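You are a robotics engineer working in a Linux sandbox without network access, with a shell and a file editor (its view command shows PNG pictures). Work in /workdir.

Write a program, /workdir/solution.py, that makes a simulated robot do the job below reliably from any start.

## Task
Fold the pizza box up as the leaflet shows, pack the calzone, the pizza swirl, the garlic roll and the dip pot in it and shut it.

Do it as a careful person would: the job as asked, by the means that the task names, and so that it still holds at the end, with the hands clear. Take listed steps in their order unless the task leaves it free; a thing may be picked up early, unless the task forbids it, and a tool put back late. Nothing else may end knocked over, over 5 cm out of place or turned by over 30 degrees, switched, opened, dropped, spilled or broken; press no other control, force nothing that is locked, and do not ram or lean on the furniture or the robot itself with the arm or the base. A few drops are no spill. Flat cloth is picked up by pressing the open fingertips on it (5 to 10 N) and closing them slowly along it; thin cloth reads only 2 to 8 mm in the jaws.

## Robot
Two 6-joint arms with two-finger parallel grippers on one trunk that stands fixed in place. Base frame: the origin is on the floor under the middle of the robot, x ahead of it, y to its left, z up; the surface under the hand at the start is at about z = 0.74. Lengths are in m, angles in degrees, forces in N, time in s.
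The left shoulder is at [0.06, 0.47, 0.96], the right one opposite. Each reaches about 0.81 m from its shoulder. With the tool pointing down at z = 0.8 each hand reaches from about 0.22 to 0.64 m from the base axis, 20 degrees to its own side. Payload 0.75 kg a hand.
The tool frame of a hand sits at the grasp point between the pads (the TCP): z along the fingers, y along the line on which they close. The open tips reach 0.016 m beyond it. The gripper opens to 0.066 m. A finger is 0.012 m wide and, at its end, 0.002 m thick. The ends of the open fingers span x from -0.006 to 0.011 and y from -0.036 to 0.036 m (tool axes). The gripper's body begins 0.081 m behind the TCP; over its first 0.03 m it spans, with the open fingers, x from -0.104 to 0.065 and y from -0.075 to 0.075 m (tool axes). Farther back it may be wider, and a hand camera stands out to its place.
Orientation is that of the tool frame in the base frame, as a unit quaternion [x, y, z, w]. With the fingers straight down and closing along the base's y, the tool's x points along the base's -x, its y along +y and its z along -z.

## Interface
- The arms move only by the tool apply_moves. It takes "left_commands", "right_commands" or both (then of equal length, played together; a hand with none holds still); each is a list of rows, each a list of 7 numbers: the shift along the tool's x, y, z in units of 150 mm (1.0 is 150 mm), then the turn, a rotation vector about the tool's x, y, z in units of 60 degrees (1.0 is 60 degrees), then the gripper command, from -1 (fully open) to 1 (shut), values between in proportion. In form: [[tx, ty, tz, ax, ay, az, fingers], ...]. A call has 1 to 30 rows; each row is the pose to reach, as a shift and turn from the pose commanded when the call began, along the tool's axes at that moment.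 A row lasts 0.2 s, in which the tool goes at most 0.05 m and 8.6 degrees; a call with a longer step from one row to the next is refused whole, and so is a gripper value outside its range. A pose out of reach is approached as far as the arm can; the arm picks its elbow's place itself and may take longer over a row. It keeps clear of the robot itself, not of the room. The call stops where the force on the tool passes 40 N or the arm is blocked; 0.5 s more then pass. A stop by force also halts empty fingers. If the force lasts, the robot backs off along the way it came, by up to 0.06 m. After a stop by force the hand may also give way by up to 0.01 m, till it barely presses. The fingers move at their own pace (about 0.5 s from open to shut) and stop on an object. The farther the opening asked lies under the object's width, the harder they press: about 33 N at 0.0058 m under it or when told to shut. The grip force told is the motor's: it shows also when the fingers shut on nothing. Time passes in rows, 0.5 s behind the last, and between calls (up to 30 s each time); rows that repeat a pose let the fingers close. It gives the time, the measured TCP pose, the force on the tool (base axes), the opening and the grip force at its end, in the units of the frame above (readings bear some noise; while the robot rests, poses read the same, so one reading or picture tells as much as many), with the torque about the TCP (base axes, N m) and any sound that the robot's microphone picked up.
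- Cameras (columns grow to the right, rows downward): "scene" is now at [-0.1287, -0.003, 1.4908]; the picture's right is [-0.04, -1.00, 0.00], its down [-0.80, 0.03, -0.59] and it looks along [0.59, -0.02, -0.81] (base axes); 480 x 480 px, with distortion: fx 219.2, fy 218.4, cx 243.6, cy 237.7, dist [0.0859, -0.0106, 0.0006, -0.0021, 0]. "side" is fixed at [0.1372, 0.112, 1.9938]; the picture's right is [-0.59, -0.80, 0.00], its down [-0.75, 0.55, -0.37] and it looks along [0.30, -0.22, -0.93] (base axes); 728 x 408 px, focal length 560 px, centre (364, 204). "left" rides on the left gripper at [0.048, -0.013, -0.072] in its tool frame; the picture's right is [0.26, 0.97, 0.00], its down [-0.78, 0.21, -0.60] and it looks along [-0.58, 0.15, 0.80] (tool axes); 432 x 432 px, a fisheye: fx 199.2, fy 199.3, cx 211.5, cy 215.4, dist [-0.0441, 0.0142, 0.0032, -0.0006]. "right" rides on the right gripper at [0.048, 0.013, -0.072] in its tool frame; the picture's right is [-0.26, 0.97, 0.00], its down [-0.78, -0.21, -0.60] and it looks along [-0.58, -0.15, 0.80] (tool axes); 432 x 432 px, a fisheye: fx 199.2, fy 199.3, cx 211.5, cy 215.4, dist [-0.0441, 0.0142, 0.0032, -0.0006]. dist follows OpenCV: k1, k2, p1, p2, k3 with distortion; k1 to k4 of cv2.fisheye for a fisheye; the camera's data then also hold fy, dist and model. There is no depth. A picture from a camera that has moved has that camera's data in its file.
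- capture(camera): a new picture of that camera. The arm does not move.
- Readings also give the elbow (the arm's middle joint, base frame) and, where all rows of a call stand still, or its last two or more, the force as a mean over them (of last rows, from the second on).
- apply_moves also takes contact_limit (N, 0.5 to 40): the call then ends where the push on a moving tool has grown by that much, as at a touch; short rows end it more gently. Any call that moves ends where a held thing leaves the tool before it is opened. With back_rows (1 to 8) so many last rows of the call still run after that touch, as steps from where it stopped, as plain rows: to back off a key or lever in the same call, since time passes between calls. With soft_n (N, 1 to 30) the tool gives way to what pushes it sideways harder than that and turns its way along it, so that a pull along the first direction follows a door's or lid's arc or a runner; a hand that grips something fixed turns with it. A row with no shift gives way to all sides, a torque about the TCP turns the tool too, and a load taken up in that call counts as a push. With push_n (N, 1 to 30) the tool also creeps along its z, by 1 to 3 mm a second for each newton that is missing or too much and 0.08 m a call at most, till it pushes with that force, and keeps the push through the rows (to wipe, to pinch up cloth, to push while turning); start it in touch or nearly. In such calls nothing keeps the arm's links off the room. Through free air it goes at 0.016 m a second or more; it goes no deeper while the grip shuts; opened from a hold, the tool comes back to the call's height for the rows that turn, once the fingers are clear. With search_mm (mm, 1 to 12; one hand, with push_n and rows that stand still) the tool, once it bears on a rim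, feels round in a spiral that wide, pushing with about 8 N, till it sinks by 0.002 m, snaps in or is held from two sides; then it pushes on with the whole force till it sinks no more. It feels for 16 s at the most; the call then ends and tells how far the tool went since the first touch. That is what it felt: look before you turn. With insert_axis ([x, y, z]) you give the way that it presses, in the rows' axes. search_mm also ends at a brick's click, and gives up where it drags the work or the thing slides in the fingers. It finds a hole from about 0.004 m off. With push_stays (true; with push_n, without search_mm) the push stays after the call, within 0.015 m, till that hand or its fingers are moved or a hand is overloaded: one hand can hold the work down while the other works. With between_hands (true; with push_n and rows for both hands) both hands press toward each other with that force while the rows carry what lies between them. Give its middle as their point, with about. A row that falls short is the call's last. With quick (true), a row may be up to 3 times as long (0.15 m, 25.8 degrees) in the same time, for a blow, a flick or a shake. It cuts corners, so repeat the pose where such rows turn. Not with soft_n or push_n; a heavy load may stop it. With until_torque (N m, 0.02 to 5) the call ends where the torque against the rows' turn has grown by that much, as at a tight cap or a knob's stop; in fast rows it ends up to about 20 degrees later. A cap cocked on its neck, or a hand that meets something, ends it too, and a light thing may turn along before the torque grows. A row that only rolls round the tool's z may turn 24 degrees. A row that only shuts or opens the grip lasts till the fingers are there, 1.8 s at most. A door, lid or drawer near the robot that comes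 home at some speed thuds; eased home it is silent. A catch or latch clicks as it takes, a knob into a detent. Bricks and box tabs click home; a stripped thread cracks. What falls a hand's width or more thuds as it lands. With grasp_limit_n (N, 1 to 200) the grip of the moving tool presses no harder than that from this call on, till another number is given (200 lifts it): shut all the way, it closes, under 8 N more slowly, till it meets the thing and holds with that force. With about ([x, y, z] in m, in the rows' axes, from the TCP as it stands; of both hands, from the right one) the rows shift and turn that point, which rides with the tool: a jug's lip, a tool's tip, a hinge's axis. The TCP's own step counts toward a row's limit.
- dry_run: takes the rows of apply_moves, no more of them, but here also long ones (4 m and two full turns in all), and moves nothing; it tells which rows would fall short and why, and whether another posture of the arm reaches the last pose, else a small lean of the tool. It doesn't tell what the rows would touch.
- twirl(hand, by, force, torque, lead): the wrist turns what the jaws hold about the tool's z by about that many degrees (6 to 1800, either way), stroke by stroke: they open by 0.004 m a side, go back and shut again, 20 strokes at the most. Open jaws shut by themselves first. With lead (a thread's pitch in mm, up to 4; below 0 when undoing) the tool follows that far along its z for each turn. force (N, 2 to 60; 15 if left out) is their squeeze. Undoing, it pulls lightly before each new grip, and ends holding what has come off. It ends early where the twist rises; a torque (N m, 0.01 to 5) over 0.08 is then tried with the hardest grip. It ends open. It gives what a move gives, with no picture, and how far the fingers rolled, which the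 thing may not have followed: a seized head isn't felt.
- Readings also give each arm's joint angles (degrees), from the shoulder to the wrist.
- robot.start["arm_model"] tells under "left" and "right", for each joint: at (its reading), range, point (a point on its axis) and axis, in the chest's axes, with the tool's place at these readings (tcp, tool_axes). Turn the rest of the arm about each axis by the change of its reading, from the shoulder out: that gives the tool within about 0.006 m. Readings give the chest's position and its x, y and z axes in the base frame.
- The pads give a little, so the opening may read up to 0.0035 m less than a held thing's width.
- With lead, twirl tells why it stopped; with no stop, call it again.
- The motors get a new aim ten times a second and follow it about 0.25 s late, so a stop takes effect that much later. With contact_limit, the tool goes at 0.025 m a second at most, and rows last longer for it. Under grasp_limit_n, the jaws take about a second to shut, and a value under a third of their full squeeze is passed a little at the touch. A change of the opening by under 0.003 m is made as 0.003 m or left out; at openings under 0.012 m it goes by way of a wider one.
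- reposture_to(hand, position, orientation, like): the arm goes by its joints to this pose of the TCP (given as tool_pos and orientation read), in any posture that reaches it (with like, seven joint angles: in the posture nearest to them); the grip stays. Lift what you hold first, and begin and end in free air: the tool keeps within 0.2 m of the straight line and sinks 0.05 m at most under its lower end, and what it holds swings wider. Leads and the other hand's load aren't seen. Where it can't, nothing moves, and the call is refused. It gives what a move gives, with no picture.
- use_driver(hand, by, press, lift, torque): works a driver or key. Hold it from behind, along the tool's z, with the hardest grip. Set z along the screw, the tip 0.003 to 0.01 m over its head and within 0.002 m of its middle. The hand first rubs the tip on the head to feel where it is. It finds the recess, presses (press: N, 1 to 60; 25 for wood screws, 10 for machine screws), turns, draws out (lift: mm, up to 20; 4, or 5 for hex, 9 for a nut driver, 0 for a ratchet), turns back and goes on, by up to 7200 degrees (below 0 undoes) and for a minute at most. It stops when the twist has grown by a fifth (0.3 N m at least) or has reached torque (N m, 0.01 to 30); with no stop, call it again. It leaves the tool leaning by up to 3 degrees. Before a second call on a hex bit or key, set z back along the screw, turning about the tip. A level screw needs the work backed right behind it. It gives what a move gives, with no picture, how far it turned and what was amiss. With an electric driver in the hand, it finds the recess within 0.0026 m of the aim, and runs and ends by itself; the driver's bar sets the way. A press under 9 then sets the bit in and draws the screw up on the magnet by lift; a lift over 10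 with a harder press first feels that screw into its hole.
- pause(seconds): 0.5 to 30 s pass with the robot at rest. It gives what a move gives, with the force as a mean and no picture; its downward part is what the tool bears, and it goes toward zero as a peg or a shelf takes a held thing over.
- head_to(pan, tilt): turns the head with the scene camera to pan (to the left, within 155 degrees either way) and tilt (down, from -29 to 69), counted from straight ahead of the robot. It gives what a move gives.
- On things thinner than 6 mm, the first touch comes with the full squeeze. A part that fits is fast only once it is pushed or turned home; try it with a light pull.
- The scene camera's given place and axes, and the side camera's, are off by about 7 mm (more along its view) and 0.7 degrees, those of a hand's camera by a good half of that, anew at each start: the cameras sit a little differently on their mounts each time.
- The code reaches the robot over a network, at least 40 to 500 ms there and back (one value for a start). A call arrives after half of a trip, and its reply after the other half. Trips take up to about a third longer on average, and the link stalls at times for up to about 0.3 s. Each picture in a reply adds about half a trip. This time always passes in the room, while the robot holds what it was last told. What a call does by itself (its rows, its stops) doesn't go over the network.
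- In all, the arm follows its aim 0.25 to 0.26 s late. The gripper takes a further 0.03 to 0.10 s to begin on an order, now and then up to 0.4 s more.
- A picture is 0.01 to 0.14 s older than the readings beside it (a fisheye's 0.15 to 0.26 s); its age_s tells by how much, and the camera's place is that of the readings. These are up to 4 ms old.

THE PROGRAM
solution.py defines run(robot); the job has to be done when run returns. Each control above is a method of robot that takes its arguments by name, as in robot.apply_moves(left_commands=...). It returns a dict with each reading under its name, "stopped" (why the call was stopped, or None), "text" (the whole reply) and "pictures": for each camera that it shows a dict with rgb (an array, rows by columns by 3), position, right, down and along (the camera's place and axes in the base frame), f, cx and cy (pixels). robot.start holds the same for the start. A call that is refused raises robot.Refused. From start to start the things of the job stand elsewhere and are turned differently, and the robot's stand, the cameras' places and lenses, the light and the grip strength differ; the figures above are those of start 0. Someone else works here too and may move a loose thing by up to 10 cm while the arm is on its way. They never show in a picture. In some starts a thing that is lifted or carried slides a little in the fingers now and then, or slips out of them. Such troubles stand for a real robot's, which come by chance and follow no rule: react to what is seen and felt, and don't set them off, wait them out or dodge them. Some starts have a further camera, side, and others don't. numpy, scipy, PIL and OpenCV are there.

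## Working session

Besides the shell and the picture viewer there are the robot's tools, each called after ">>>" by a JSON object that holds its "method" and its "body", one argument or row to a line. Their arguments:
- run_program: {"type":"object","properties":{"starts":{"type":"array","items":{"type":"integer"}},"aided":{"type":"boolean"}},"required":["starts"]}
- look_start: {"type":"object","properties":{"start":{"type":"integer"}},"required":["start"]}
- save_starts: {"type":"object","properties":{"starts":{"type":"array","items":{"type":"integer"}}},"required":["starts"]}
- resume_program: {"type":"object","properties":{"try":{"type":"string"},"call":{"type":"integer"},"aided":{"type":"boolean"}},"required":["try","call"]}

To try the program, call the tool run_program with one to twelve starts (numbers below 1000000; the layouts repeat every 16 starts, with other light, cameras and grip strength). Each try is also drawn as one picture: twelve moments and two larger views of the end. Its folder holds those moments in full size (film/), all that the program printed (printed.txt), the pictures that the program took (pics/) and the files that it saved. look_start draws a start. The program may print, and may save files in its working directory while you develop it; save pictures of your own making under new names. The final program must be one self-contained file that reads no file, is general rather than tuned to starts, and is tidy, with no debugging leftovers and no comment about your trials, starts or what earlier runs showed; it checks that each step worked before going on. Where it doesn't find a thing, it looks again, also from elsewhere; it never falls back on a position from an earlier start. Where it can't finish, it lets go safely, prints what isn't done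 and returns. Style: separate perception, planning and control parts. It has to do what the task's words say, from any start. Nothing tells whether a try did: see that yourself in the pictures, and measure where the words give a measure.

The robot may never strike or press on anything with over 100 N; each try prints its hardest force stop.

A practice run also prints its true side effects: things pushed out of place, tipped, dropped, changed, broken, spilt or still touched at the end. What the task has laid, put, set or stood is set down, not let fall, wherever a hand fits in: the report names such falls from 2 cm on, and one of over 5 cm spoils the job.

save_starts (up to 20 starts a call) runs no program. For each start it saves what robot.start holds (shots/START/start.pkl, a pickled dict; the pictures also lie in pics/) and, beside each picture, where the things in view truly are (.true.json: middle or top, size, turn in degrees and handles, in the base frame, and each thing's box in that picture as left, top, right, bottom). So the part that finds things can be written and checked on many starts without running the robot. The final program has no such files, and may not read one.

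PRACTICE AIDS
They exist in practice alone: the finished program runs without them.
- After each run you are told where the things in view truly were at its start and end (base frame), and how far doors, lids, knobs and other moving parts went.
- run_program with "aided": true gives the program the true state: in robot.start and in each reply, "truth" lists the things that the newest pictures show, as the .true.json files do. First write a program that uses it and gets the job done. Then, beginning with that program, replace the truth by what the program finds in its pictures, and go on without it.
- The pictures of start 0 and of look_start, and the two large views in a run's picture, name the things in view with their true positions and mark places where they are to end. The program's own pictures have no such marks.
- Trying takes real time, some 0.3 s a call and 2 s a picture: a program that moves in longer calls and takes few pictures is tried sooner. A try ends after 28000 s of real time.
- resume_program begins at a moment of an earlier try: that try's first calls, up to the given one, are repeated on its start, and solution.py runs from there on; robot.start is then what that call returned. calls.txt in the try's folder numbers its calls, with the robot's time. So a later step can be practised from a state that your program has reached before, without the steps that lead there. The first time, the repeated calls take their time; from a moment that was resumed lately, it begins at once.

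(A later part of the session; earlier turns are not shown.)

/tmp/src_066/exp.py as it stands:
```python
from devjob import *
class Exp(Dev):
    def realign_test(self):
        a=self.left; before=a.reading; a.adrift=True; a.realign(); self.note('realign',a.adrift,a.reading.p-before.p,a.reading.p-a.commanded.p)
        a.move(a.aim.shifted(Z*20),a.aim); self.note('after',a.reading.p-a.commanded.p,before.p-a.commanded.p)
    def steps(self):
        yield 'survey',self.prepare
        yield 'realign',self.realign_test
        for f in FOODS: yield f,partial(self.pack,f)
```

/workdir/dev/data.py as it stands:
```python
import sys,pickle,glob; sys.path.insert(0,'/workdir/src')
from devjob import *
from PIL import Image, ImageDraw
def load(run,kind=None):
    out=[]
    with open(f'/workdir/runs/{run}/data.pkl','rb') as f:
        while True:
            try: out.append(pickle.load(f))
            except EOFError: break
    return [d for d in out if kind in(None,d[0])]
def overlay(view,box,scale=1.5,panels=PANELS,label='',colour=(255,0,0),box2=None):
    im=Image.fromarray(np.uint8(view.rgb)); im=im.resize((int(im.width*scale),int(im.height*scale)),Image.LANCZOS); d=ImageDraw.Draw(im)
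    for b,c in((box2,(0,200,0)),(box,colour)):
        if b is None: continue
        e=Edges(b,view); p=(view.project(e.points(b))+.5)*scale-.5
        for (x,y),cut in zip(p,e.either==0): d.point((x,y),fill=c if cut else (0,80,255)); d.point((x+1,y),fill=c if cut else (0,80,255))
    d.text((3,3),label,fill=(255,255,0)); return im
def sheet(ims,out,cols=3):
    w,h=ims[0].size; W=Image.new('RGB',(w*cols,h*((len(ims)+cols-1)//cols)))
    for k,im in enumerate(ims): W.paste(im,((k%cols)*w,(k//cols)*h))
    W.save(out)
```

```bash
cd /workdir; sed -n 330,650p src/job.py
```

```text
            if not self.left.engaged or norm(anchor.frame.p - self.left.aim.frame.p) > 25:
                self.unhold()
                self.hold(self.approach(self.left, Ear, name, work=work, hover=lambda plan: plan.hold().shifted(Z * 90)).hold(), 10)
            angle = self.box.angles[name]
            self.box = self.box.loosened({name: (-60, 15) if angle < 0 else (angle - 45, min(angle + 30, 111))})
            plan = self.approach(arm, Ear, name, [], lambda plan: self.ear_hover(plan, self.ear_roll(plan)))
            start, roll = self.box.angles[name], self.ear_roll(plan)
            if start >= enough:
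                return
            twist, flip = roll % 180, roll - roll % 180
            self.travel(arm, self.ear_hover(plan, roll))
            self.box = self.box.loosened({name: (-60, 111)})
            arm.reach(plan.aim(start, 24, roll).shifted(Z * 24))
            arm.reach(plan.aim(start, 24, roll), step=12)
            arm.move(*[plan.aim(start + twist * s, 24 - 16 * s, roll - twist * s) for s in (0.25, 0.5, 0.75, 1)],
                     plan.aim(start + twist, 0, flip), hold=4, grasp_limit_n=200)
            self.check_pinch()
            arm.move(*[plan.aim(a, 0, flip, 2) for a in np.linspace(start + twist, plan.goal, 28)[1:]], swing=8)
            arm.wait(4)
            self.check_pinch()
            arm.move(*[plan.aim(a, 0, flip) for a in np.linspace(plan.goal, 84, 12)[1:]], swing=8)
            self.box = self.box.folded(**{name: 84})
            self.unpinch()
        raise Failure(f"the {name} does not stay turned in")

    def ear_hover(self, plan, roll):
        return plan.aim(self.box.angles[plan.name], 24, roll).shifted(Z * 85)

    def ear_roll(self, plan):
        """The way round, and the twist at the start, with which the wrist can follow an ear all the way."""
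        arm, start = self.right, self.box.angles[plan.name]
        for roll in (0, 180, 15, 195, 30, 210):
            q = arm.posture(plan.aim(start, 0, roll).frame)
            way = [plan.aim(a, 0, roll - roll % 180) for a in np.arange(start + roll % 180, plan.goal + 5, 10)]
            if q is not None and abs(q[5]) < 172 and arm.solve(way, q):
                return roll
        raise Failure(f"the wrist cannot follow the {plan.name}")

    def front_closed(self):
        return self.box.angles["front wall"] > 80 and self.box.angle("curl") > 80

    def scoop(self, plan, held):
        """Crease the front wall, so that it stays off the table."""
        left, right = self.arms
        right.move(held.shifted(Z * plan.LIFT), step=12)
        self.check_pinch()
        before, under, onward = plan.way()
        left.reach(before.shifted(Z * 70), before, step=20)
        left.move(under, step=10)
        right.move(held, held.pushing(-Z * 8), step=10, hold=2)
        left.move(onward, step=8)
        self.push_front(plan, 50, 42)
        left.wait(6)
        left.move(plan.behind(65), plan.behind(40), plan.behind(40).backed(80), step=15)

    def push_front(self, plan, start, tilt):
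        for wall in np.linspace(start, 90, 4):
            self.left.move(plan.behind(wall, tilt), step=6)
            self.left.settle(1, 2.5)

    def roll_over(self, plan):
        """Roll the inner wall over the ears and squeeze it up to the front wall."""
        arm, angles = self.left, self.box.angles
        keys, wall, curl = plan.KEYS, angles["front wall"], angles["wall top"] + angles["inner wall"]
        if curl > 55:
            self.travel(arm, plan.behind(wall - 10, 48).backed(70))
            arm.reach(plan.behind(wall - 10, 48).backed(20))
            self.push_front(plan, wall - 10, 48)
            keys = [key for key in keys if key[1] >= np.clip(curl - 15, 70, 140)]
        else:
            arm.reach(plan.entry().shifted(Z * 70), plan.entry())
        for key in keys:
            arm.move(plan.aim(*key), step=6, swing=3, grasp_limit_n=200)
            arm.settle(1, 2.5)
        self.squeeze(arm, Seat(self.box, 0))

    def squeeze(self, arm, plan):
        """Close the inner wall up, then draw it down and ease the grip, so that the tabs sink into their slots."""
        self.box = self.box.loosened(FRONT)
        arm.move(plan.around(35), step=5)
        arm.settle(3, 2.5)
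        shut = plan.around(9).opened(0)
        arm.move(plan.around(22), shut.pushing(-Z * 4), step=3, hold=8, grasp_limit_n=200)
        for _ in range(4):
            if arm.width > 9.5:
                arm.wait(5)
        arm.move(shut.shifted(-Z * 2).pushing(-Z * 16), hold=15)
        arm.move(shut.shifted(-Z * 2).pushing(-Z * 8), hold=20, grasp_limit_n=8)
        if arm.width < 13:
            self.box = self.box.folded(front_wall=90, wall_top=78, inner_wall=101, **{ear: 90 for ear in EARS[2:]})
        arm.move(shut.opened(30 if self.front_closed() else OPEN), hold=4, grasp_limit_n=200)
        arm.move(arm.aim.shifted(Z * 100))

    def seat_tabs(self, plan):
        """Press on the rolled wall, harder and harder, until both tabs have clicked; failing that, squeeze it again."""
        arm, seat = self.right, plan.on_top()
        self.travel(arm, seat.shifted(Z * 60))
        arm.reach(seat.shifted(Z * 7))
        for press in (10, 16, 22, 28):
            if not self.tabs_home() and norm(arm.force) < 26 and arm.tip()[2] > TABLE + 42:
                arm.move(seat.pushing(-Z * press), step=4, hold=4)
        arm.move(seat, seat.shifted(Z * 60), step=15)
        if not self.tabs_home():
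            self.travel(arm, plan.around(35, 100).shifted(self.box.frame.R[:, 1] * 8))
            arm.reach(plan.around(35, 60).shifted(self.box.frame.R[:, 1] * 8))
            arm.move(plan.around(35, 30).shifted(self.box.frame.R[:, 1] * 8), step=10)
            self.squeeze(arm, plan)

    def tabs_home(self):
        return self.left.clicks + self.right.clicks >= 2

    def fold_front(self):
        """Raise the front wall, roll the inner wall over the ears and press its tabs home."""
        left, right = self.arms
        self.unhold()
        for _ in range(9):
            if self.tabs_home():
                self.box = self.box.folded(front_wall=90, wall_top=82, inner_wall=97)
                return
            self.inspect("front wall")
            if self.front_closed():
                self.seat_tabs(self.approach(right, Seat))
                continue
            grip = self.approach(right, Handle, "near side")
            kind = Scoop if self.box.angles["front wall"] < 33 else RollOver
            self.carry(grip, self.better_place([(kind, None)], held=True) or self.box)
            held = Handle(self.box).held()
            right.move(held, held.pushing(-Z * 8), hold=2)
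            self.check_pinch()
            plan = self.approach(left, kind, work=[])
            self.box = self.box.loosened(FRONT)
            if kind is Scoop:
                self.scoop(plan, held)
            else:
                self.roll_over(plan)
            self.unpinch()
        raise Failure("the front wall's tabs do not click home")

    def lift_lid(self):
        """Crease the back wall, the lid and the flap, and leave the lid standing open."""
        arm, work = self.right, [(LidLift, None)]
        self.prise("flap")
        plan = self.approach(self.left, LidLift, work=work, hover=lambda plan: plan.hold().shifted(Z * 120))
        self.hold(plan.hold(), 12)
        self.approach(arm, Straddle, "flap", [])
        plan = LidLift(self.box, 0)
        self.pinch(Straddle(self.box, 0, "flap"), plan.DEPTH, -15)
        self.box = self.box.loosened(LID)
        for before, key in zip(plan.KEYS, plan.KEYS[1:]):
            arm.move(*[plan.aim(*step) for step in np.linspace(before, key, 9)[1:]])
            self.check_pinch()
            if key in plan.DWELL:
                arm.wait(10)
        self.box = self.box.folded(back_wall=42, lid=14, flap=74, **{ear: 90 for ear in EARS[:2]})
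        self.box = self.box.loosened({"back wall": (21, 66), "lid": (3, 39), "flap": (56, 98)})
        self.unpinch()
        self.unhold()
        self.park(arm)

    def see_food(self, view, middle, reach):
        """Update where the food lies; the pieces that the view shows."""
        seen = find_foods(view, self.room, middle, reach, self.food)
        self.food |= seen
        return seen

    def seek(self, food):
        """Look for a piece of food from above the board, the box and the table round them."""
        board, box = self.room.board_frame, self.box.frame
        for point in (board([-60, 0, 0]), board([70, 0, 0]), (board.p + box.p) / 2, box([0, 40, 0]),
                      board([-150, 0, 0]), board([170, 0, 0]), board([0, 90, 0]), board([100, -130, 0])):
            self.travel(self.left, lookout(self.left, point))
            if food in self.see_food(self.left.view(), point, 190):
                return
        raise Failure(f"the {food} is not in sight")

    def in_box(self, food):
        return np.abs(self.box.frame.inverse()(self.food[food].p)[:2]).max() < 80

    def go_over(self, food):
        """Bring the left hand over a piece of food that is seen to stay where it is; the way to take it."""
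        for _ in range(6):
            if food not in self.food:
                self.seek(food)
            before = self.food[food]
            self.travel(self.left, self.planner.picking(food, self.food, self.box).hover())
            self.left.learn()
            if food not in self.see_food(self.left.view(), before.p, 130):
                self.seek(food)
            if norm(self.food[food].p - before.p) < 15:
                plan = self.planner.picking(food, self.food, self.box)
                self.travel(self.left, plan.hover())
                return plan
        raise Failure(f"the {food} does not stay where it is seen")

    def carry_food(self, plan, goal):
        """Take a piece of food to a goal, or else put it back; whether it was in the fingers all the way."""
        arm = self.left
        arm.reach(plan.aim().backed(35))
        arm.reach(plan.aim(), step=12)
        arm.grip(0, 9, grasp_limit_n=4)
        if not self.loaded():
            return self.release()
        try:
            arm.move(plan.aim().shifted(Z * (TABLE + 67 - plan.place.p[2])).opened(0), step=15)
            return self.set_down(goal)
        except Failure:
            self.set_down(plan.aim())
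            raise

    def loaded(self):
        return self.left.width > 25

    def set_down(self, goal):
        arm = self.left
        if self.loaded():
            self.travel(arm, goal.shifted(Z * 63).opened(0))
        if self.loaded():
            arm.reach(goal.shifted(Z * 11).opened(0), step=15)
            arm.reach(goal.opened(0), step=6)
        return self.release()

    def release(self):
        """Open the left hand a little and raise it; whether it held anything."""
        arm, held = self.left, self.loaded()
        arm.grip(min(arm.width + 11, OPEN) if held else 50)
        arm.move(arm.aim.shifted(Z * 25), arm.aim.shifted(Z * 80), step=15)
        return held

    def pack(self, food):
        """Bring a piece of food to its slot; one that lies off its slot in the box is moved if the fingers fit round it."""
        for attempt in range(6):
            slots = self.approach(self.left, Packing, work=[(Packing, None), (Closing, None)])
            self.see_food(self.left.view(), self.box.frame.p, 110)
            if food not in self.food:
                self.seek(food)
            if self.in_box(food) and (attempt > 3 or norm(self.food[food].p - slots.slot(food).p) < 22
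                                      or self.planner.picking(food, self.food, self.box).margin < 0):
                return
            plan = self.go_over(food)
            del self.food[food]
            if self.carry_food(plan, slots.aim(food, plan.hold)):
                self.food[food] = slots.slot(food)
        raise Failure(f"the {food} does not get into the box")

    def shut(self):
        left, right = self.arms
        plan = self.approach(left, Closing)
        wall, lid = self.box.angles["back wall"], self.box.angles["lid"]
        forward = self.box.frame.R[:, 1]
        self.hold(plan.hold(), 12)
        way = [plan.on_lid(angle, lid) for angle in np.linspace(wall, 90, 9)]
        self.travel(right, way[0].shifted(-forward * 70 + Z * 40))
        right.reach(way[0].shifted(-forward * 40))
        right.move(*way, *[plan.on_lid(90, angle) for angle in np.linspace(lid, 45, 5)[1:]])
        left.move(left.aim.shifted(Z * 4), left.aim.shifted(forward * 60 + Z * 60))
        left.engaged = False
        right.move(*[plan.on_lid(90, angle) for angle in (52, 60, 68)])
        right.rest()
        self.box = self.box.folded(back_wall=90, lid=67).loosened({"lid": (55, 79), "flap": (53, 98)})
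        left.reach(plan.corner(69, 74, 8, 62).shifted(forward * 40 + Z * 70))
        self.look([left.view()])
        plan = Closing(self.box, 0)
        corner = plan.corner(self.box.angles["lid"] + 2, 74, 8, 62)
        left.reach(corner.shifted(forward * 3 + Z * 15))
        left.reach(corner, step=6)
        left.rest()
        right.move(right.aim.shifted(Z * 10 - forward * 10), plan.backstop(30, 40), plan.backstop(20))
        right.reach(plan.backstop(1), step=10)
        right.rest()
        for key in plan.TUCK:
            left.reach(plan.corner(*key), step=4, swing=3, hold=2)
        left.move(plan.corner(83, 90, 10, 45), plan.corner(84, 90, 8, 62), step=4, swing=3, hold=2)
        left.reach(plan.corner(90, 90, 8, 62), step=6, swing=3, hold=3)
        right.move(plan.backstop(25), plan.backstop(25, 100))
        left.move(left.aim.shifted(Z * 100))
        self.box = self.box.folded(lid=90, flap=88).loosened({"lid": (50, 98)})
        self.look([left.view()])
        if self.box.angles["lid"] < 85:
            raise Failure("the lid does not stay shut")

    def steps(self):
        yield "survey the table", self.prepare
        for name in SIDES:
            yield f"fold up the {name}", partial(self.fold_up, name)
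        for name in EARS:
            yield f"turn in the {name}", partial(self.turn_ear, name)
        yield "lock the front wall", self.fold_front
        for name in ("far wing", "near wing"):
            yield f"fold the {name}", partial(self.fold_up, name)
        yield "raise the lid", self.lift_lid
        for food in Packing.SLOTS:
            yield f"pack the {food}", partial(self.pack, food)
        yield "shut the lid", self.shut

    def attempt(self, step, tries=4):
        """Do a step, clearing the hands and starting it again where it fails; the last trouble, or None."""
        for _ in range(tries):
            try:
                return step()
            except (Failure, self.robot.Refused) as error:
                trouble = error
            self.clear()
        return trouble


def run(robot):
    job = Job(robot)
    steps = list(job.steps())
    for number, (_, step) in enumerate(steps):
        trouble = job.attempt(step)
        if trouble:
            print(f"Stopped because {trouble}. Not done: {', '.join(label for label, _ in steps[number:])}.")
            return
    job.clear()
    print("The box is folded, packed and shut.")
```

```bash
cd /workdir; cat src/vision.py src/devjob.py src/exp.py src/harness.py src/aided.py
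```

```text
from box import *

# ---------------------------------------------------------------------------
# Perception: pictures, and the box's edges in them
# ---------------------------------------------------------------------------

SPACING, DOUBT = 5.0, 0.2


def stated_frame(picture):
    axes = Rotation.from_matrix(np.array([picture[key] for key in ("right", "down", "along")]).T).as_matrix()
    return Frame(axes, 1000 * np.array(picture["position"]))


def nudge(values):
    """A small correction from three shifts and three turns."""
    return Frame(turn(values[3:6]), values[:3])


class View:
    """A picture and its camera's frame: x to the right, y down, z along the line of sight."""

    def __init__(self, picture, frame):
        self.picture, self.frame = picture, frame
        self.rgb = np.asarray(picture["rgb"], np.float32)
        grey = self.rgb.mean(2)
        dark = cv2.morphologyEx(np.uint8(grey < 0.38 * np.percentile(grey, 92)), cv2.MORPH_OPEN, np.ones((5, 5)))
        self.usable = 1.0 - cv2.dilate(dark, np.ones((7, 7)))
        self.shade = np.log(self.rgb @ np.float32([0, 0.35, 0.65]) + 20)
        self.slopes = {}

    def project(self, points, frame=None):
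        frame, lens = frame or self.frame, self.picture
        x, y, z = np.moveaxis((points - frame.p) @ frame.R, -1, 0)
        k = list(lens.get("dist", [])) + [0] * 5
        if lens.get("model") == "fisheye":
            radius = np.hypot(x, y) + 1e-9
            angle = np.minimum(np.arctan2(radius, z), 1.7)
            a2 = angle * angle
            scale = angle * (1 + a2 * (k[0] + a2 * (k[1] + a2 * (k[2] + a2 * k[3])))) / radius
            x, y = x * scale, y * scale
        else:
            x, y = x / np.maximum(z, 1), y / np.maximum(z, 1)
            r2 = np.minimum(x * x + y * y, 4)
            scale = 1 + r2 * (k[0] + r2 * (k[1] + r2 * k[4]))
            x, y = (x * scale + 2 * k[2] * x * y + k[3] * (r2 + 2 * x * x),
                    y * scale + 2 * k[3] * x * y + k[2] * (r2 + 2 * y * y))
        return np.stack([lens["f"] * x + lens["cx"], lens.get("fy", lens["f"]) * y + lens["cy"]], -1)

    @staticmethod
    def at(image, pixels):
        """The image's values at a two-dimensional array of pixels; zero outside it."""
        return cv2.remap(image.astype(np.float32, copy=False), pixels.astype(np.float32), None, cv2.INTER_LINEAR)

    def darkening(self, pixels, normals, blur):
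        """How fast the picture darkens along the normals, and how fast it changes across them."""
        if blur not in self.slopes:
            smooth = cv2.GaussianBlur(self.shade, (0, 0), blur)
            self.slopes[blur] = np.dstack([g * self.usable * blur for g in np.gradient(smooth)[::-1]])
        slope = self.at(self.slopes[blur], pixels)
        return (-slope[..., 0] * normals[..., 0] - slope[..., 1] * normals[..., 1],
                np.abs(slope[..., 0] * normals[..., 1] - slope[..., 1] * normals[..., 0]))

    def from_above(self, xs, ys, height=0.0):
        """A level plane as seen in this picture, x along the rows: colours, and where they can be used."""
        pixels = self.project(np.stack(np.meshgrid(xs, ys, [TABLE + height], indexing="ij"), -1)[:, :, 0])
        return self.at(self.rgb, pixels), self.at(self.usable, pixels) > 0.99


def inside(outline, points):
    """Which of the points lie within a polygon."""
    a = np.asarray(outline, float)
    b = np.roll(a, -1, 0)
    x, y = points[..., :1], points[..., 1:2]
    crossing = a[:, 0] + (y - a[:, 1]) * (b[:, 0] - a[:, 0]) / (b[:, 1] - a[:, 1] + 1e-12)
    return (((a[:, 1] > y) != (b[:, 1] > y)) & (x < crossing)).sum(-1) % 2 == 1


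def outline_samples():
    """Points round every panel of the blank: its number, the point, the outward direction and the crease, if on one."""
    samples = []
    for number, (name, panel) in enumerate(PANELS.items()):
        joined = {other: other for other in PANELS if PANELS[other].parent == name}
        joined |= {panel.parent: name} if panel.parent else {}
        corners = np.array(panel.outline, float)
        for a, b in zip(corners, np.roll(corners, -1, 0)):
            count = int(norm(b - a) / SPACING)
            for point in np.linspace(a, b, 2 * count + 1)[1::2]:
                out = unit([b[1] - a[1], a[0] - b[0]])
                out = -out if inside(corners, point + 0.5 * out) else out
                crease = [c for other, c in joined.items() if inside(PANELS[other].outline, point + 0.5 * out)]
                samples.append((number, [*point, 0], [*out, 0], crease[0] if crease else ""))
    return [np.array(column) for column in zip(*samples)]


def placed(box, panels, flat):
    """Where points of the flat blank are now, each on the panel with the given number."""
    frames = box.placements().values()
    R, p = np.array([frame.R for frame in frames]), np.array([frame.p for frame in frames])
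    return np.einsum("nij,nj->ni", R[panels], flat) + p[panels]


class Edges:
    """The edges of a box's known panels that a camera can see.

    Their normals point to the side that should be darker: off a flat panel, into a raised one.
    `either` is the weight of the opposite contrast.
    """

    PANEL, POINT, OUT, CREASE = outline_samples()

    def __init__(self, box, view, without=()):
        frames, names = box.placements(), box.known()
        known = np.isin(list(PANELS), names)
        creases = [name for name in names[1:] if box.angles[name] > 50 and name not in without]
        chosen = known[self.PANEL] & np.isin(self.CREASE, [""] + creases)
        self.panel, self.flat, out, cut = self.PANEL[chosen], self.POINT[chosen], self.OUT[chosen], self.CREASE[chosen] == ""
        eyes = np.array([frame.inverse()(view.frame.p) for frame in frames.values()])
        raised = np.array([frame.R[2, 2] < 0.9 for frame in frames.values()])[self.panel]
        inner = eyes[self.panel, 2] > CARD / 2
        rim = raised & (cut | ~inner) & (((eyes[self.panel] - self.flat) * out).sum(1) > 0)
        self.flat[:, 2] = CARD * (inner != rim)
        self.flat[inner & ~cut] -= CARD / 2 * out[inner & ~cut]
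        self.either = 0.7 * (raised | ~cut)
        darker = np.where(rim[:, None], np.outer(2 * inner - 1, Z), out * (1 - 2 * raised[:, None]))
        points = self.points(box)
        pixels = view.project(points)
        along, inward = (view.project(self.points(box, way)) - pixels for way in (np.cross(out, Z), darker))
        self.scale = np.linalg.norm(along, axis=1)
        normals = along[:, ::-1] * [1, -1] / (self.scale[:, None] + 1e-9)
        self.normals = normals * np.where((normals * inward).sum(1, keepdims=True) < 0, -1, 1)
        seen = self.scale > 0.08
        for number in np.flatnonzero(known):
            frame, outline = frames[list(PANELS)[number]], list(PANELS.values())[number].outline
            start, ends = eyes[number] - Z * CARD / 2, (points - frame.p) @ frame.R - Z * CARD / 2
            behind = np.flatnonzero((start[2] * ends[:, 2] < 0) & (self.panel != number))
            share = start[2] / (start[2] - ends[behind, 2:])
            seen[behind] &= ~inside(outline, start + share * (ends[behind] - start))
        self.keep(seen)

    def keep(self, chosen):
        for key in ("panel", "flat", "either", "normals", "scale"):
            setattr(self, key, getattr(self, key)[chosen])
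        return self

    def points(self, box, offset=0.0):
        return placed(box, self.panel, self.flat + offset)

    def evidence(self, view, pixels, blur, spin=0.0):
        """How far the picture speaks for or against each edge at these pixels (one row per guess)."""
        along, across = view.darkening(pixels, self.normals @ turn(Z * spin)[:2, :2], blur)
        strength = np.maximum(np.maximum(along, -self.either * along) - across, 0)
        return strength / (strength + 0.03) - DOUBT * view.at(view.usable, pixels)

    def shares(self, pixels):
        """Edges that fall on the same line of the picture share its evidence."""
        i, j = cKDTree(pixels).query_pairs(7, output_type="ndarray").T
        apart, normals = pixels[j] - pixels[i], self.normals[i]
        across, along = (apart * normals).sum(1), apart[:, 0] * normals[:, 1] - apart[:, 1] * normals[:, 0]
        same = ((np.abs(across) < 2) & (np.abs(along) < SPACING / 2 * self.scale[i])
                & (np.abs((normals * self.normals[j]).sum(1)) > 0.9))
        return 1 / (1 + np.bincount(np.r_[i[same], j[same]], minlength=len(pixels)))

    def match(self, view, pixels, reach):
        """Where each edge is found within `reach` pixels, and whether it is found at all."""
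        offsets = np.arange(-reach - 0.5, reach + 0.6, 0.5)
        rows = pixels[None] + offsets[:, None, None] * self.normals
        along, across = view.darkening(rows, self.normals, 0.8)
        strength = np.maximum(along, -self.either * along)
        peaks = (strength[1:-1] >= strength[:-2]) & (strength[1:-1] > strength[2:]) & (strength > across)[1:-1]
        merit = peaks * np.minimum(strength[1:-1], 0.08) * np.exp(-(offsets[1:-1, None] / reach) ** 2)
        best, column = 1 + merit.argmax(0), np.arange(len(pixels))
        before, peak, after = (strength[best + i, column] for i in (-1, 0, 1))
        shift = offsets[best] + 0.25 * (before - after) / np.minimum(before - 2 * peak + after, -1e-9)
        found = (merit.max(0) > 0) & (peak > 0.012)
        return pixels + np.where(found, shift, 0)[:, None] * self.normals, found


def solve(residuals, start, spread, rounds=4, centre=None, softness=0.6):
    """Robust Gauss-Newton on pixel residuals, with a prior of the given spread about `centre`."""
    values, spread = np.array(start, float), np.asarray(spread, float)
    centre = np.array(start if centre is None else centre, float)
    for _ in range(rounds):
        errors = residuals(values)
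        J = np.stack([(residuals(values + step) - errors) * 1e3 for step in np.diag(spread) * 1e-3], 1)
        change = np.zeros(len(values))
        for _ in range(6):
            weights = 1 / (1 + ((errors + J @ change) / softness) ** 2)
            change = -np.linalg.solve(J.T @ (J * weights[:, None]) + np.eye(len(values)),
                                      J.T @ (weights * errors) + (values - centre) / spread)
        values = values + change * spread
    return values


def likely_places(box, views, reach, spin, step, count):
    """The box moved to where its edges fit best, within `reach` millimetres and `spin` degrees; the best first."""
    grid = np.arange(-reach, reach + step / 2, step)
    shifts = np.stack(np.meshgrid(grid, grid, [0]), -1).reshape(-1, 1, 3)
    turns = np.linspace(-spin, spin, 1 + 2 * math.ceil(spin / step * 2.5))
    scores, pivot = np.zeros((len(turns), len(shifts))), None
    for view in views:
        edges = Edges(box, view)
        if len(edges.panel):
            edges.keep(slice(None, None, 1 + len(edges.panel) // 300))
            points, blur = edges.points(box), max(1.0, round(0.7 * step * np.median(edges.scale)))
            pivot = np.average(points, 0, edges.scale ** 2) if pivot is None else pivot
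            for i, angle in enumerate(turns):
                pixels = view.project(Frame.about(pivot, Z * angle)(points) + shifts)
                scores[i] += edges.evidence(view, pixels, blur, angle).sum(1)
    if pivot is None:
        return [box]
    cube = scores.reshape(len(turns), len(grid), -1)
    peaks = np.flatnonzero(cube == maximum_filter(cube, 3))
    return [replace(box, frame=(Frame.about(pivot, Z * turns[i]) @ box.frame).shifted(shifts[j, 0]))
            for i, j in zip(*np.unravel_index(peaks[np.argsort(-scores.flat[peaks])[:count]], scores.shape))]


def search_place(box, views, reach, spin, step):
    return likely_places(box, views, reach, spin, step, 1)[0]


def merit(box, views, without=()):
    """How well a box explains the pictures, leaving out the lines of some creases."""
    total = 0.0
    for view in views:
        edges = Edges(box, view, without)
        if len(edges.panel):
            pixels = view.project(edges.points(box))
            total += edges.evidence(view, pixels[None], 1.0)[0] @ edges.shares(pixels)
    return total


def refine(box, views, creases=(), reaches=(3, 2, 1.5)):
    """The box with its place and the named creases fitted to the edges nearby."""
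    def changed(values):
        guess = box.folded(**{name: box.angle(name) + value for name, value in zip(creases, values[3:])})
        return replace(guess, frame=box.frame @ Frame(turn(Z * values[2]), [*values[:2], 0]))

    def residuals(values):
        guess = changed(values)
        return np.concatenate([((view.project(edges.points(guess)) - found) * edges.normals).sum(1)
                               for view, edges, found in matches])

    values = np.zeros(3 + len(creases))
    for reach in reaches:
        matches = [(view, *matched(changed(values), view, reach)) for view in views]
        values = solve(residuals, values, [10, 10, 3] + [2] * len(creases), 2, 0 * values, reach / 3)
    return changed(values)


def matched(box, view, reach):
    """The box's edges that are found in a view, and the pixels where they are."""
    edges = Edges(box, view)
    if not len(edges.panel):
        return edges, np.zeros((0, 2))
    pixels, found = edges.match(view, view.project(edges.points(box)), reach)
    return edges.keep(found), pixels[found]


def support(box, views):
    """How many points of the box's edges are in sight, and the share of them that the pictures confirm."""
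    hits = [np.zeros(0, bool)]
    for view in views:
        edges = Edges(box, view)
        if len(edges.panel):
            pixels = view.project(edges.points(box))
            hits.append(edges.match(view, pixels, 1.5)[1][view.at(view.usable, pixels[None])[0] > 0.99])
    hits = np.concatenate(hits)
    return len(hits), hits.sum() / max(len(hits), 1)


def find_blank(view):
    """The flat blank, wherever it lies in front of the robot."""
    guesses = [search_place(Box(Frame(turn(Z * yaw), [380, -170, TABLE])), [view], 220, 15, 10) for yaw in (-30, 0, 30)]
    fits = [refine(search_place(guess, [view], 12, 4, 3), [view], reaches=(2.5, 1.5)) for guess in guesses]
    return max(fits, key=lambda box: np.prod(support(box, [view])))


def likely_folds(box, views, name, without):
    """The box with one unsure crease at each angle that fits better than its neighbours, and how well."""
    guesses = [box.folded(**{name: angle}) for angle in np.arange(box.unsure[name][0], box.unsure[name][1] + 1, 3)]
    merits = [merit(guess, views, without) - 0.03 * abs(guess.angle(name) - box.angle(name)) for guess in guesses]
    return [(value, guess) for value, top, guess in zip(merits, maximum_filter(merits, 3), guesses) if value == top]


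def track(box, views, wide=False):
    """The box as the pictures show it, with its unsure creases settled, or None."""
    places = [box] + likely_places(box, views, *((120, 24, 8) if wide else (32, 6, 4)), 4)
    places = [refine(search_place(place, views, 6, 2, 1.5), views) for place in places]
    guesses = [max(places, key=lambda place: merit(place, views) - 0.1 * norm(place.place - box.place))]
    without = [part for name in box.unsure for part in (CURL if name == "curl" else [name])]
    for name in sorted(box.unsure, key=lambda name: list(PANELS).index(CURL[0] if name == "curl" else name)):
        folds = [fold for guess in guesses for fold in likely_folds(guess, views, name, without)]
        guesses = [guess for _, guess in sorted(folds, key=lambda fold: -fold[0])[:3]]
    best = max((refine(guess, views, list(box.unsure), (2, 1.5)) for guess in guesses), key=lambda fit: merit(fit, views, without))
    count, share = support(best, views)
    return best if count > 50 and share > 0.62 else None
from job import *
from aided import *
import traceback
class Dev(Job):
    def note(self,*a):
        with open('detail.txt','a') as f: print('%d t%.0f'%(self.robot.calls,self.robot.clock),*a,file=f)
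    def keep(self,kind,*data):
        with open('data.pkl','ab') as f: pickle.dump((kind,self.robot.calls,*data),f)
    def look(self,views):
        t=truebox(self.robot); cr=[n for k in self.box.unsure for n in(CURL if k=='curl' else[k])]; before=self.box
        self.keep('look',[(v.picture,v.frame) for v in views],self.box,t)
        super().look(views)
        e=self.box.place-t.place; e[2]=(e[2]+180)%360-180
        bad=norm(e*[1,1,3])>14 or any(abs(self.box.angles[n]-t.angles[n])>14 for n in cr)
        self.note('look',len(views),'at',t.place,'moved',t.place-before.place,'err',e,*['%s %.0f(%+.0f)'%(SHORT[TN.get(n,n)],t.angles[n],self.box.angles[n]-t.angles[n]) for n in cr],'BAD'*bad)
    def see_food(self,view,middle,reach):
        T={n:self.robot.truth[n] for n in FOODS if n in self.robot.truth}
        P={n:Frame(turn(Z*t['yaw']),[1000*t['centre'][0],1000*t['centre'][1],1000*t['foot_top_z'][0]]) for n,t in T.items()}
        self.keep('foods',view.picture,view.frame,middle,reach,self.room,self.box,P,T)
        seen=super().see_food(view,middle,reach)
        self.note('foods',*['%s %s e%.0f'%(n[:3],p.p.round(),norm(p.p-P[n].p) if n in P else -1) for n,p in seen.items()]); return seen
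    def carry_food(self,plan,goal):
        r=super().carry_food(plan,goal)
        if not r: print('LOST',self.robot.calls)
        return r
    def lever(self,plan):
        a=truebox(self.robot); c=self.robot.calls
        try: super().lever(plan)
        finally:
            b=truebox(self.robot); top=max([0]+[t.get('now',0) for cc,n,k,r in self.robot.log if cc>c for t in r.get('truth') or [] if t['name'].endswith(TN[plan.name])])
            self.note('lever from %d %s %.0f>%.0f>%.0f'%(c,SHORT[TN[plan.name]],a.angles[plan.name],top,b.angles[plan.name]),'d %.0f %.0f %.0f'%tuple(b.place-a.place))
    def station(self,work):
        g=self.better_place(work)
        if g is not None: self.note('station',work[0][0].__name__,self.box.place,'->',g.place)
        super().station(work)
def drive(robot,resume=None,until=99,cls=Dev,fresh=False,step=None,tries=3):
    spy=Spy(robot)
    if resume: job,first=restore(spy,'/workdir/runs/'+resume); job.__class__=cls
    else: job,first=cls(spy),0
    if fresh:
        spy.calls=fresh
        for a in job.arms: a.reply=robot.start; a.restart(a.width)
        job.box=truebox(spy)
    job.food=getattr(job,'food',{})
    for a in job.arms: a.adrift=getattr(a,'adrift',False)
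    if step is not None: first=step
    try:
        for k,(label,step) in enumerate(job.steps()):
            if k<first: continue
            if k>=until: break
            for attempt in range(tries):
                try: step(); break
                except Failure as e:
                    where=[f.name for f in traceback.extract_tb(e.__traceback__)][1:4]
                    job.note('FAIL',label,e,where,spy.state()); print('FAIL',label,spy.calls,str(e)[:70],where[-1])
                    job.clear()
                    if attempt==tries-1: return
            job.note(spy.state()); job.note('done',label); checkpoint(spy,(job,k+1),str(k+1))
            if k==0 and not resume: job.keep('room',job.room,job.box,job.eye,job.scene().picture); checkpoint(spy,(job,k+1),str(k+1))
        else: job.clear()
    except Exception: print(traceback.format_exc()[-900:])
    finally:
        spy._w=[]; spy.show('END '+label)
        spy.log=[(c,n,k,{a:b for a,b in r.items() if a not in('pictures','arm_model')}) for c,n,k,r in spy.log]; spy.save()
from devjob import *
class Exp(Dev):
    FLAPS=('far side','near side','far wing','near wing','flap')
    def inspect(self,name):
        t=truebox(self.robot); self.box=replace(self.box,unsure={},angles=t.angles).at(self.box.place+t.place-getattr(self,'t0',t.place)); self.t0=t.place
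    def look(self,views):
        super().look(views); self.t0=truebox(self.robot).place
    def lever(self,plan):
        a=truebox(self.robot); c=self.robot.calls; t0=self.robot.clock; self.l=0
        super().lever(plan); b=truebox(self.robot)
        top=max(t.get('now',0) for cc,n,k,r in self.robot.log if cc>c for t in r.get('truth') or [] if t['name'].endswith(TN[plan.name]))
        print('%s %s %.0f>%.0f>%.0f'%(SHORT[TN[plan.name]],'%d/%d/%.1f'%self.PARAM,a.angles[plan.name],top,b.angles[plan.name]),'%.0f %.0f %.0f'%tuple(b.place-a.place),end=' | ')
    def once(self,name):
        for self.PARAM in ((20,24,.15),(24,24,.15),(20,30,.15),(25,30,.15),(25,30,.3)):
            self.inspect(name)
            if self.box.angles[name]<1.3:
                try: self.lever(self.approach(self.right,Lever,name))
                except Failure as e: print('F',str(e)[:50]); self.clear()
        self.inspect(name)
    def steps(self):
        yield 'survey',self.prepare
        for f in self.FLAPS: yield f,partial(self.once,f)
import pickle, time, os, sys
from geometry import *
np.set_printoptions(precision=1,suppress=True,linewidth=200)
CAL={9:dict(right=([-0.54,-0.44,0.73,1.77,-0.61,-4.25],[-8.59,-4.99,6.49,-0.28,-0.01,-0.03]),left=([-0.53,-0.06,0.13,0.78,0.65,1.22],[5.79,0.39,-4.85,-0.53,-0.04,-0.1])),
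     3:dict(right=([0.63,0.14,0.25,-1.82,-0.63,4.88],[4.2,0.44,-6.61,0.12,-0.7,0.15]),left=([1.49,0.87,-0.95,-3.57,-0.87,-0.87],[3.47,1.76,-4.98,-0.38,0.15,0.3]))}
SHORT={'right side':'nS','left side':'fS','right front ear':'nFE','left front ear':'fFE','right back ear':'nBE','left back ear':'fBE','front wall':'FW','wall top':'WT','inner wall':'IW','back wall':'BW','lid':'LID','right lid wing':'nW','left lid wing':'fW','lid flap':'FL'}
class Spy:
    def __init__(s,robot,calls=0):
        s.r=robot; s.start=robot.start; s.Refused=robot.Refused; s.calls=calls; s.truth={}; s.log=[]; s.t0=time.time(); s.clock=0; s.note('start',{},robot.start)
    def note(s,name,kw,r):
        for t in r.get('truth') or []: s.truth[t['name'].replace('pizza box ','')]=t
        s.clock=r.get('clock',s.clock); s.log.append((s.calls,name,kw,r))
        L=['STOP '+r['stopped'][:110]] if r.get('stopped') else []
        L+=['TEXT '+l[:110] for l in r.get('text','').split('\n') if any(k in l for k in('sound','heard','short','clear of'))]
        for l in L: print(s.calls,l,file=open('detail.txt','a'))
    def __getattr__(s,name):
        if name.startswith('_'): raise AttributeError(name)
        def f(**kw):
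            r=getattr(s.r,name)(**kw); s.calls+=1; s.note(name,kw,r); return r
        return f
    def state(s):
        t=s.truth.get('pizza box')
        if not t: return ''
        return ' '.join('%s=%.0f'%(SHORT.get(n,n),t['now']) for n,t in s.truth.items() if 'now' in t and abs(t['now'])>0.9)+' box %d %d %d yaw %d tilt %d'%(*[round(1000*v) for v in t['centre']],(t['yaw']+360)%360-180,t['tilt'])
    def show(s,tag,a=None):
        x=''
        if a: f=a.frame; x='%s e%s r%s F%s w%.1f/%.0f'%(a.name[0],f.p-a.aim.frame.p,turn_vector(f.R@a.aim.frame.R.T),np.round(a.force).astype(int),a.width,a.sensed('finger_force'))
        st=s.state(); w=st.split(' box ')[0].split(); new=[k for k in w if k not in getattr(s,'_w',[])]; s._w=w
        print('%d t%.0f %s'%(s.calls,s.clock,tag),x,'|',' '.join(new),'box',st.split(' box ')[-1])
    def save(s):
        pickle.dump(s.log,open('log.pkl','wb')); print('wall',round(time.time()-s.t0))
class P(pickle.Pickler):
    def persistent_id(s,o): return 'robot' if isinstance(o,Spy) else None
class U(pickle.Unpickler):
    def persistent_load(s,i): return s.spy
def checkpoint(spy,job,name):
    P(open(f'ck_{name}.pkl','wb')).dump((spy.calls,spy.truth,job))
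def restore(spy,path):
    u=U(open(path,'rb')); u.spy=spy; spy.calls,truth,job=u.load(); spy.truth={**truth,**spy.truth}; return job
from box import *
from harness import *
TN={'near side':'right side','far side':'left side','near front ear':'right front ear','far front ear':'left front ear','near back ear':'right back ear','far back ear':'left back ear','near wing':'right lid wing','far wing':'left lid wing','flap':'lid flap'}
def now(spy,name): return spy.truth.get(TN.get(name,name),{}).get('now',0.)
def truebox(spy):
    t=spy.truth['pizza box']; c=1000*np.array(t['centre']); yaw=t['yaw']+180
    fresh={x['name'].replace('pizza box ',''):x for x in spy.log[-1][3].get('truth') or []}
    a,b=[fresh.get(n) for n in('right side','left side')]
    if a and b:
        d=np.array(b['pivot'])-a['pivot']; y2=atan2(d[1],d[0]); yaw+=np.clip((y2-yaw+180)%360-180,-.5,.5)
    b=Box(Frame(turn(Z*yaw),[c[0],c[1],TABLE]))
    for n in b.angles: b.angles[n]=now(spy,n)
    return b
```

```bash
cd /workdir; ls dev; cat dev/lev2.py; cat /tmp/ed.py; cat dev/showtrack.py; cat dev/evaltrack.py
```

```text
__pycache__
camlib.py
data.py
evalfood.py
evaltrack.py
flatfit.py
fooddata.py
hh.py
kin.py
lagdata.py
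lev.py
lev2.py
lib.py
lib0.py
log.py
model.py
mont.py
showfood.py
showtrack.py
strokes.py
tq.py
import sys,re; sys.path.insert(0,'/workdir/dev')
from lev import *
NAMES={'fS':'far side','nS':'near side','fW':'far wing','nW':'near wing','FL':'flap'}
def strokes(run):
    for l in open(f'/workdir/runs/{run}/detail.txt'):
        m=re.match(r'(\d+) t\d+ lever from (\d+) (\w+) (\S+) d (.*)',l)
        if m: yield int(m[2]),int(m[1]),NAMES[m[3]],m[4],m[5]
def table(run,ck=None):
    job=job_of(ck or run); arm=job.right; log=pickle.load(open(f'/workdir/runs/{run}/log.pkl','rb')); s=S(); s.truth={}; s.log=[]
    ST=list(strokes(run)); out={st:[] for st in ST}; prev=None
    for c,n,k,r in log:
        for t in r.get('truth') or []: s.truth[t['name'].replace('pizza box ','')]=t
        s.log=[(c,n,k,r)]
        for st in ST:
            if st[0]<c<=st[1] and n!='capture':
                name=st[2]; arm.reply=r; box=truebox(s); cr=box.crease(name); o=1 if name.startswith('near') else -1
                tip=arm.tip(-o); rad=unit((arm.frame(-WRIST*Z)-arm.shoulder)*[1,1,0]); B=np.c_[rad,np.cross(Z,rad),Z]; z=cr.R.T@arm.frame.R[:,2]; q=arm.joints
                tool,J=arm.kin.jacobian(q+arm.zero); tau=J.T@np.r_[arm.sensed('ft_force'),arm.sensed('torque')]
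                row=dict(c=c,i=cr.inverse()(tip),lean=atan2(z[0],-z[2]),w=arm.width,g=arm.sensed('finger_force'),F=B.T@arm.force,a=box.angles[name],tip=tip,q=q,tau=tau,dirn=atan2(*(B.T@cr.R[:,0])[1::-1]),B=B,o=cr.inverse()(arm.tip(o)))
                row['slide']=B.T@(tip-prev['tip']) if prev else np.zeros(3); row['dq']=q-prev['q'] if prev else 0*q; prev=row
                if row['i'][2]<4: out[st].append(row)
    return out
def show(st,rows):
    print(st,'dir %.0f'%rows[0]['dirn'] if rows else '')
    for r in rows: print('  %d in %.0f,%.1f l%.0f w%.1f/%.0f'%(r['c'],r['i'][0],r['i'][2]+1.5,r['lean'],r['w'],r['g']),'F %3.0f %3.0f %3.0f'%tuple(r['F']),'slide %3.0f %3.0f'%tuple(r['slide'][:2]),'dq %4.1f %4.1f'%tuple(r['dq'][1:3]),'a%.0f'%r['a'])
if __name__=='__main__':
    T=table(sys.argv[1],os.environ.get('CK'))
    for i,(st,rows) in enumerate(T.items()):
        if str(i) in sys.argv[2:]: show(st,rows)
def sub(f,a,b,n=1):
    f='/workdir/src/'+f; s=open(f).read(); assert s.count(a)>=1,(f,a); open(f,'w').write(s.replace(a,b) if n==0 else s.replace(a,b,n))
def between(f,a,b,new):
    f='/workdir/src/'+f; s=open(f).read(); i=s.index(a); j=s.index(b,i) if b else len(s); open(f,'w').write(s[:i]+new+s[j:])
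import sys; sys.path.insert(0,'/workdir/dev')
from evaltrack import *
out={(r,c):x for r,c,x,_ in pickle.load(open('/tmp/track.pkl','rb'))}; ims=[]
for a in sys.argv[1:]:
    r,c=a.split(':'); r=glob.glob('/workdir/runs/'+r.replace('_','_start'))[0].split('/')[-1]; d=[d for d in load(r,'look') if d[1]==int(c)][0]; x=out.get((r,int(c)))
    for v in views_of(d): ims.append(overlay(v,x['box'] if x else d[3],1.25,label=a,box2=x['true'] if x else d[4]))
sheet(ims,'/tmp/m.png',min(3,len(ims)) if len(ims)!=4 else 2)
import os; os.environ['OMP_NUM_THREADS']=os.environ['OPENBLAS_NUM_THREADS']='1'
import sys; sys.path.insert(0,'/workdir/dev')
from data import *
from multiprocessing import Pool
cv2.setNumThreads(1)
def views_of(d):
    V=[View(*x) for x in d[2]]
    if len(V)==3:
        name=[n for n in d[3].unsure if n in PANELS and 'ear' not in n]
        ax=d[3].frame.R[:,0] if any(k in ' '.join(name) for k in('front wall','flap')) and not any('side' in n or 'wing' in n for n in name) else d[3].frame.R[:,1]
        V=sorted(V,key=lambda v:-abs(v.frame.R[:,2]@ax))[:2]
    return V
def one(x):
    run,d=x; call,prior,t=d[1],d[3],d[4]; V=views_of(d); t0=time.time()
    b=track(prior,V); dt=time.time()-t0
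    if b is None: return run,call,None,dt
    foot=t.frame.inverse()(V[0].frame.p); foot=np.array([np.clip(foot[0],-90,90),np.clip(foot[1],-330,100),0])
    e=b.frame(foot)-t.frame(foot); cr=list(prior.unsure)
    tt=replace(prior,frame=t.frame,angles={**prior.angles,**{n:t.angles[n] for k in cr for n in(CURL if k=='curl' else[k])}},unsure={})
    return run,call,dict(box=b,true=tt,e=e[:2],yaw=b.yaw-t.yaw,ang={n:(b.angle(n),t.angle(n)) for n in cr},sup=support(b,V),m=merit(b,V,cr+list(CURL)*("curl" in cr)),mt=merit(refine(tt,V,cr,(3,2,1.5)),V,cr+list(CURL)*("curl" in cr)),n=len(V)),dt
def report(out):
    A={}; nb=0
    for run in sorted({o[0] for o in out}):
        O=[o for o in out if o[0]==run]; E=np.array([[*r['e'],r['yaw'],r['sup'][1],r['sup'][0]] for _,_,r,_ in O if r]); med=np.median(E,0)
        print(run,len(O),'med',med.round(2).tolist(),'p90',np.percentile(np.abs(E-med)[:,:3],90,0).round(1).tolist(),'share min %.2f count min %d'%(E[:,3].min(),E[:,4].min()))
        for _,call,r,dt in O:
            if r is None: print('  ',call,'None'); continue
            for n,(a,t) in r['ang'].items(): A.setdefault(n.split()[-1],[]).append(a-t)
            off={n:v for n,v in r['ang'].items() if abs(v[0]-v[1])>(12 if n=='curl' or 'ear' in n else 6)}
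            if norm(r['e']-med[:2])>4.5 or abs(r['yaw']-med[2])>1.5 or off:
                nb+=1
                if nb<40: print('  ',call,r['n'],r['e'],'yaw %.1f'%r['yaw'],' '.join('%s %.0f/%.0f'%(n,*v) for n,v in off.items()),'sup %d %.2f'%r['sup'],'m %.0f/%.0f'%(r['m'],r['mt']))
    print(len(out),"bad",nb,{n:np.percentile(v,[5,50,95]).round().astype(int).tolist() for n,v in A.items()},'t %.1f'%np.mean([o[3] for o in out]))
if __name__=='__main__':
    runs=[r.split('/')[-1] for a in sys.argv[1:] for r in sorted(glob.glob('/workdir/runs/'+a+'*'))]; X=[(r,d) for r in runs for d in load(r,'look')]
    with Pool(2) as p: out=p.map(one,X,1)
    pickle.dump(out,open('/tmp/track.pkl','wb')); report(out)
```

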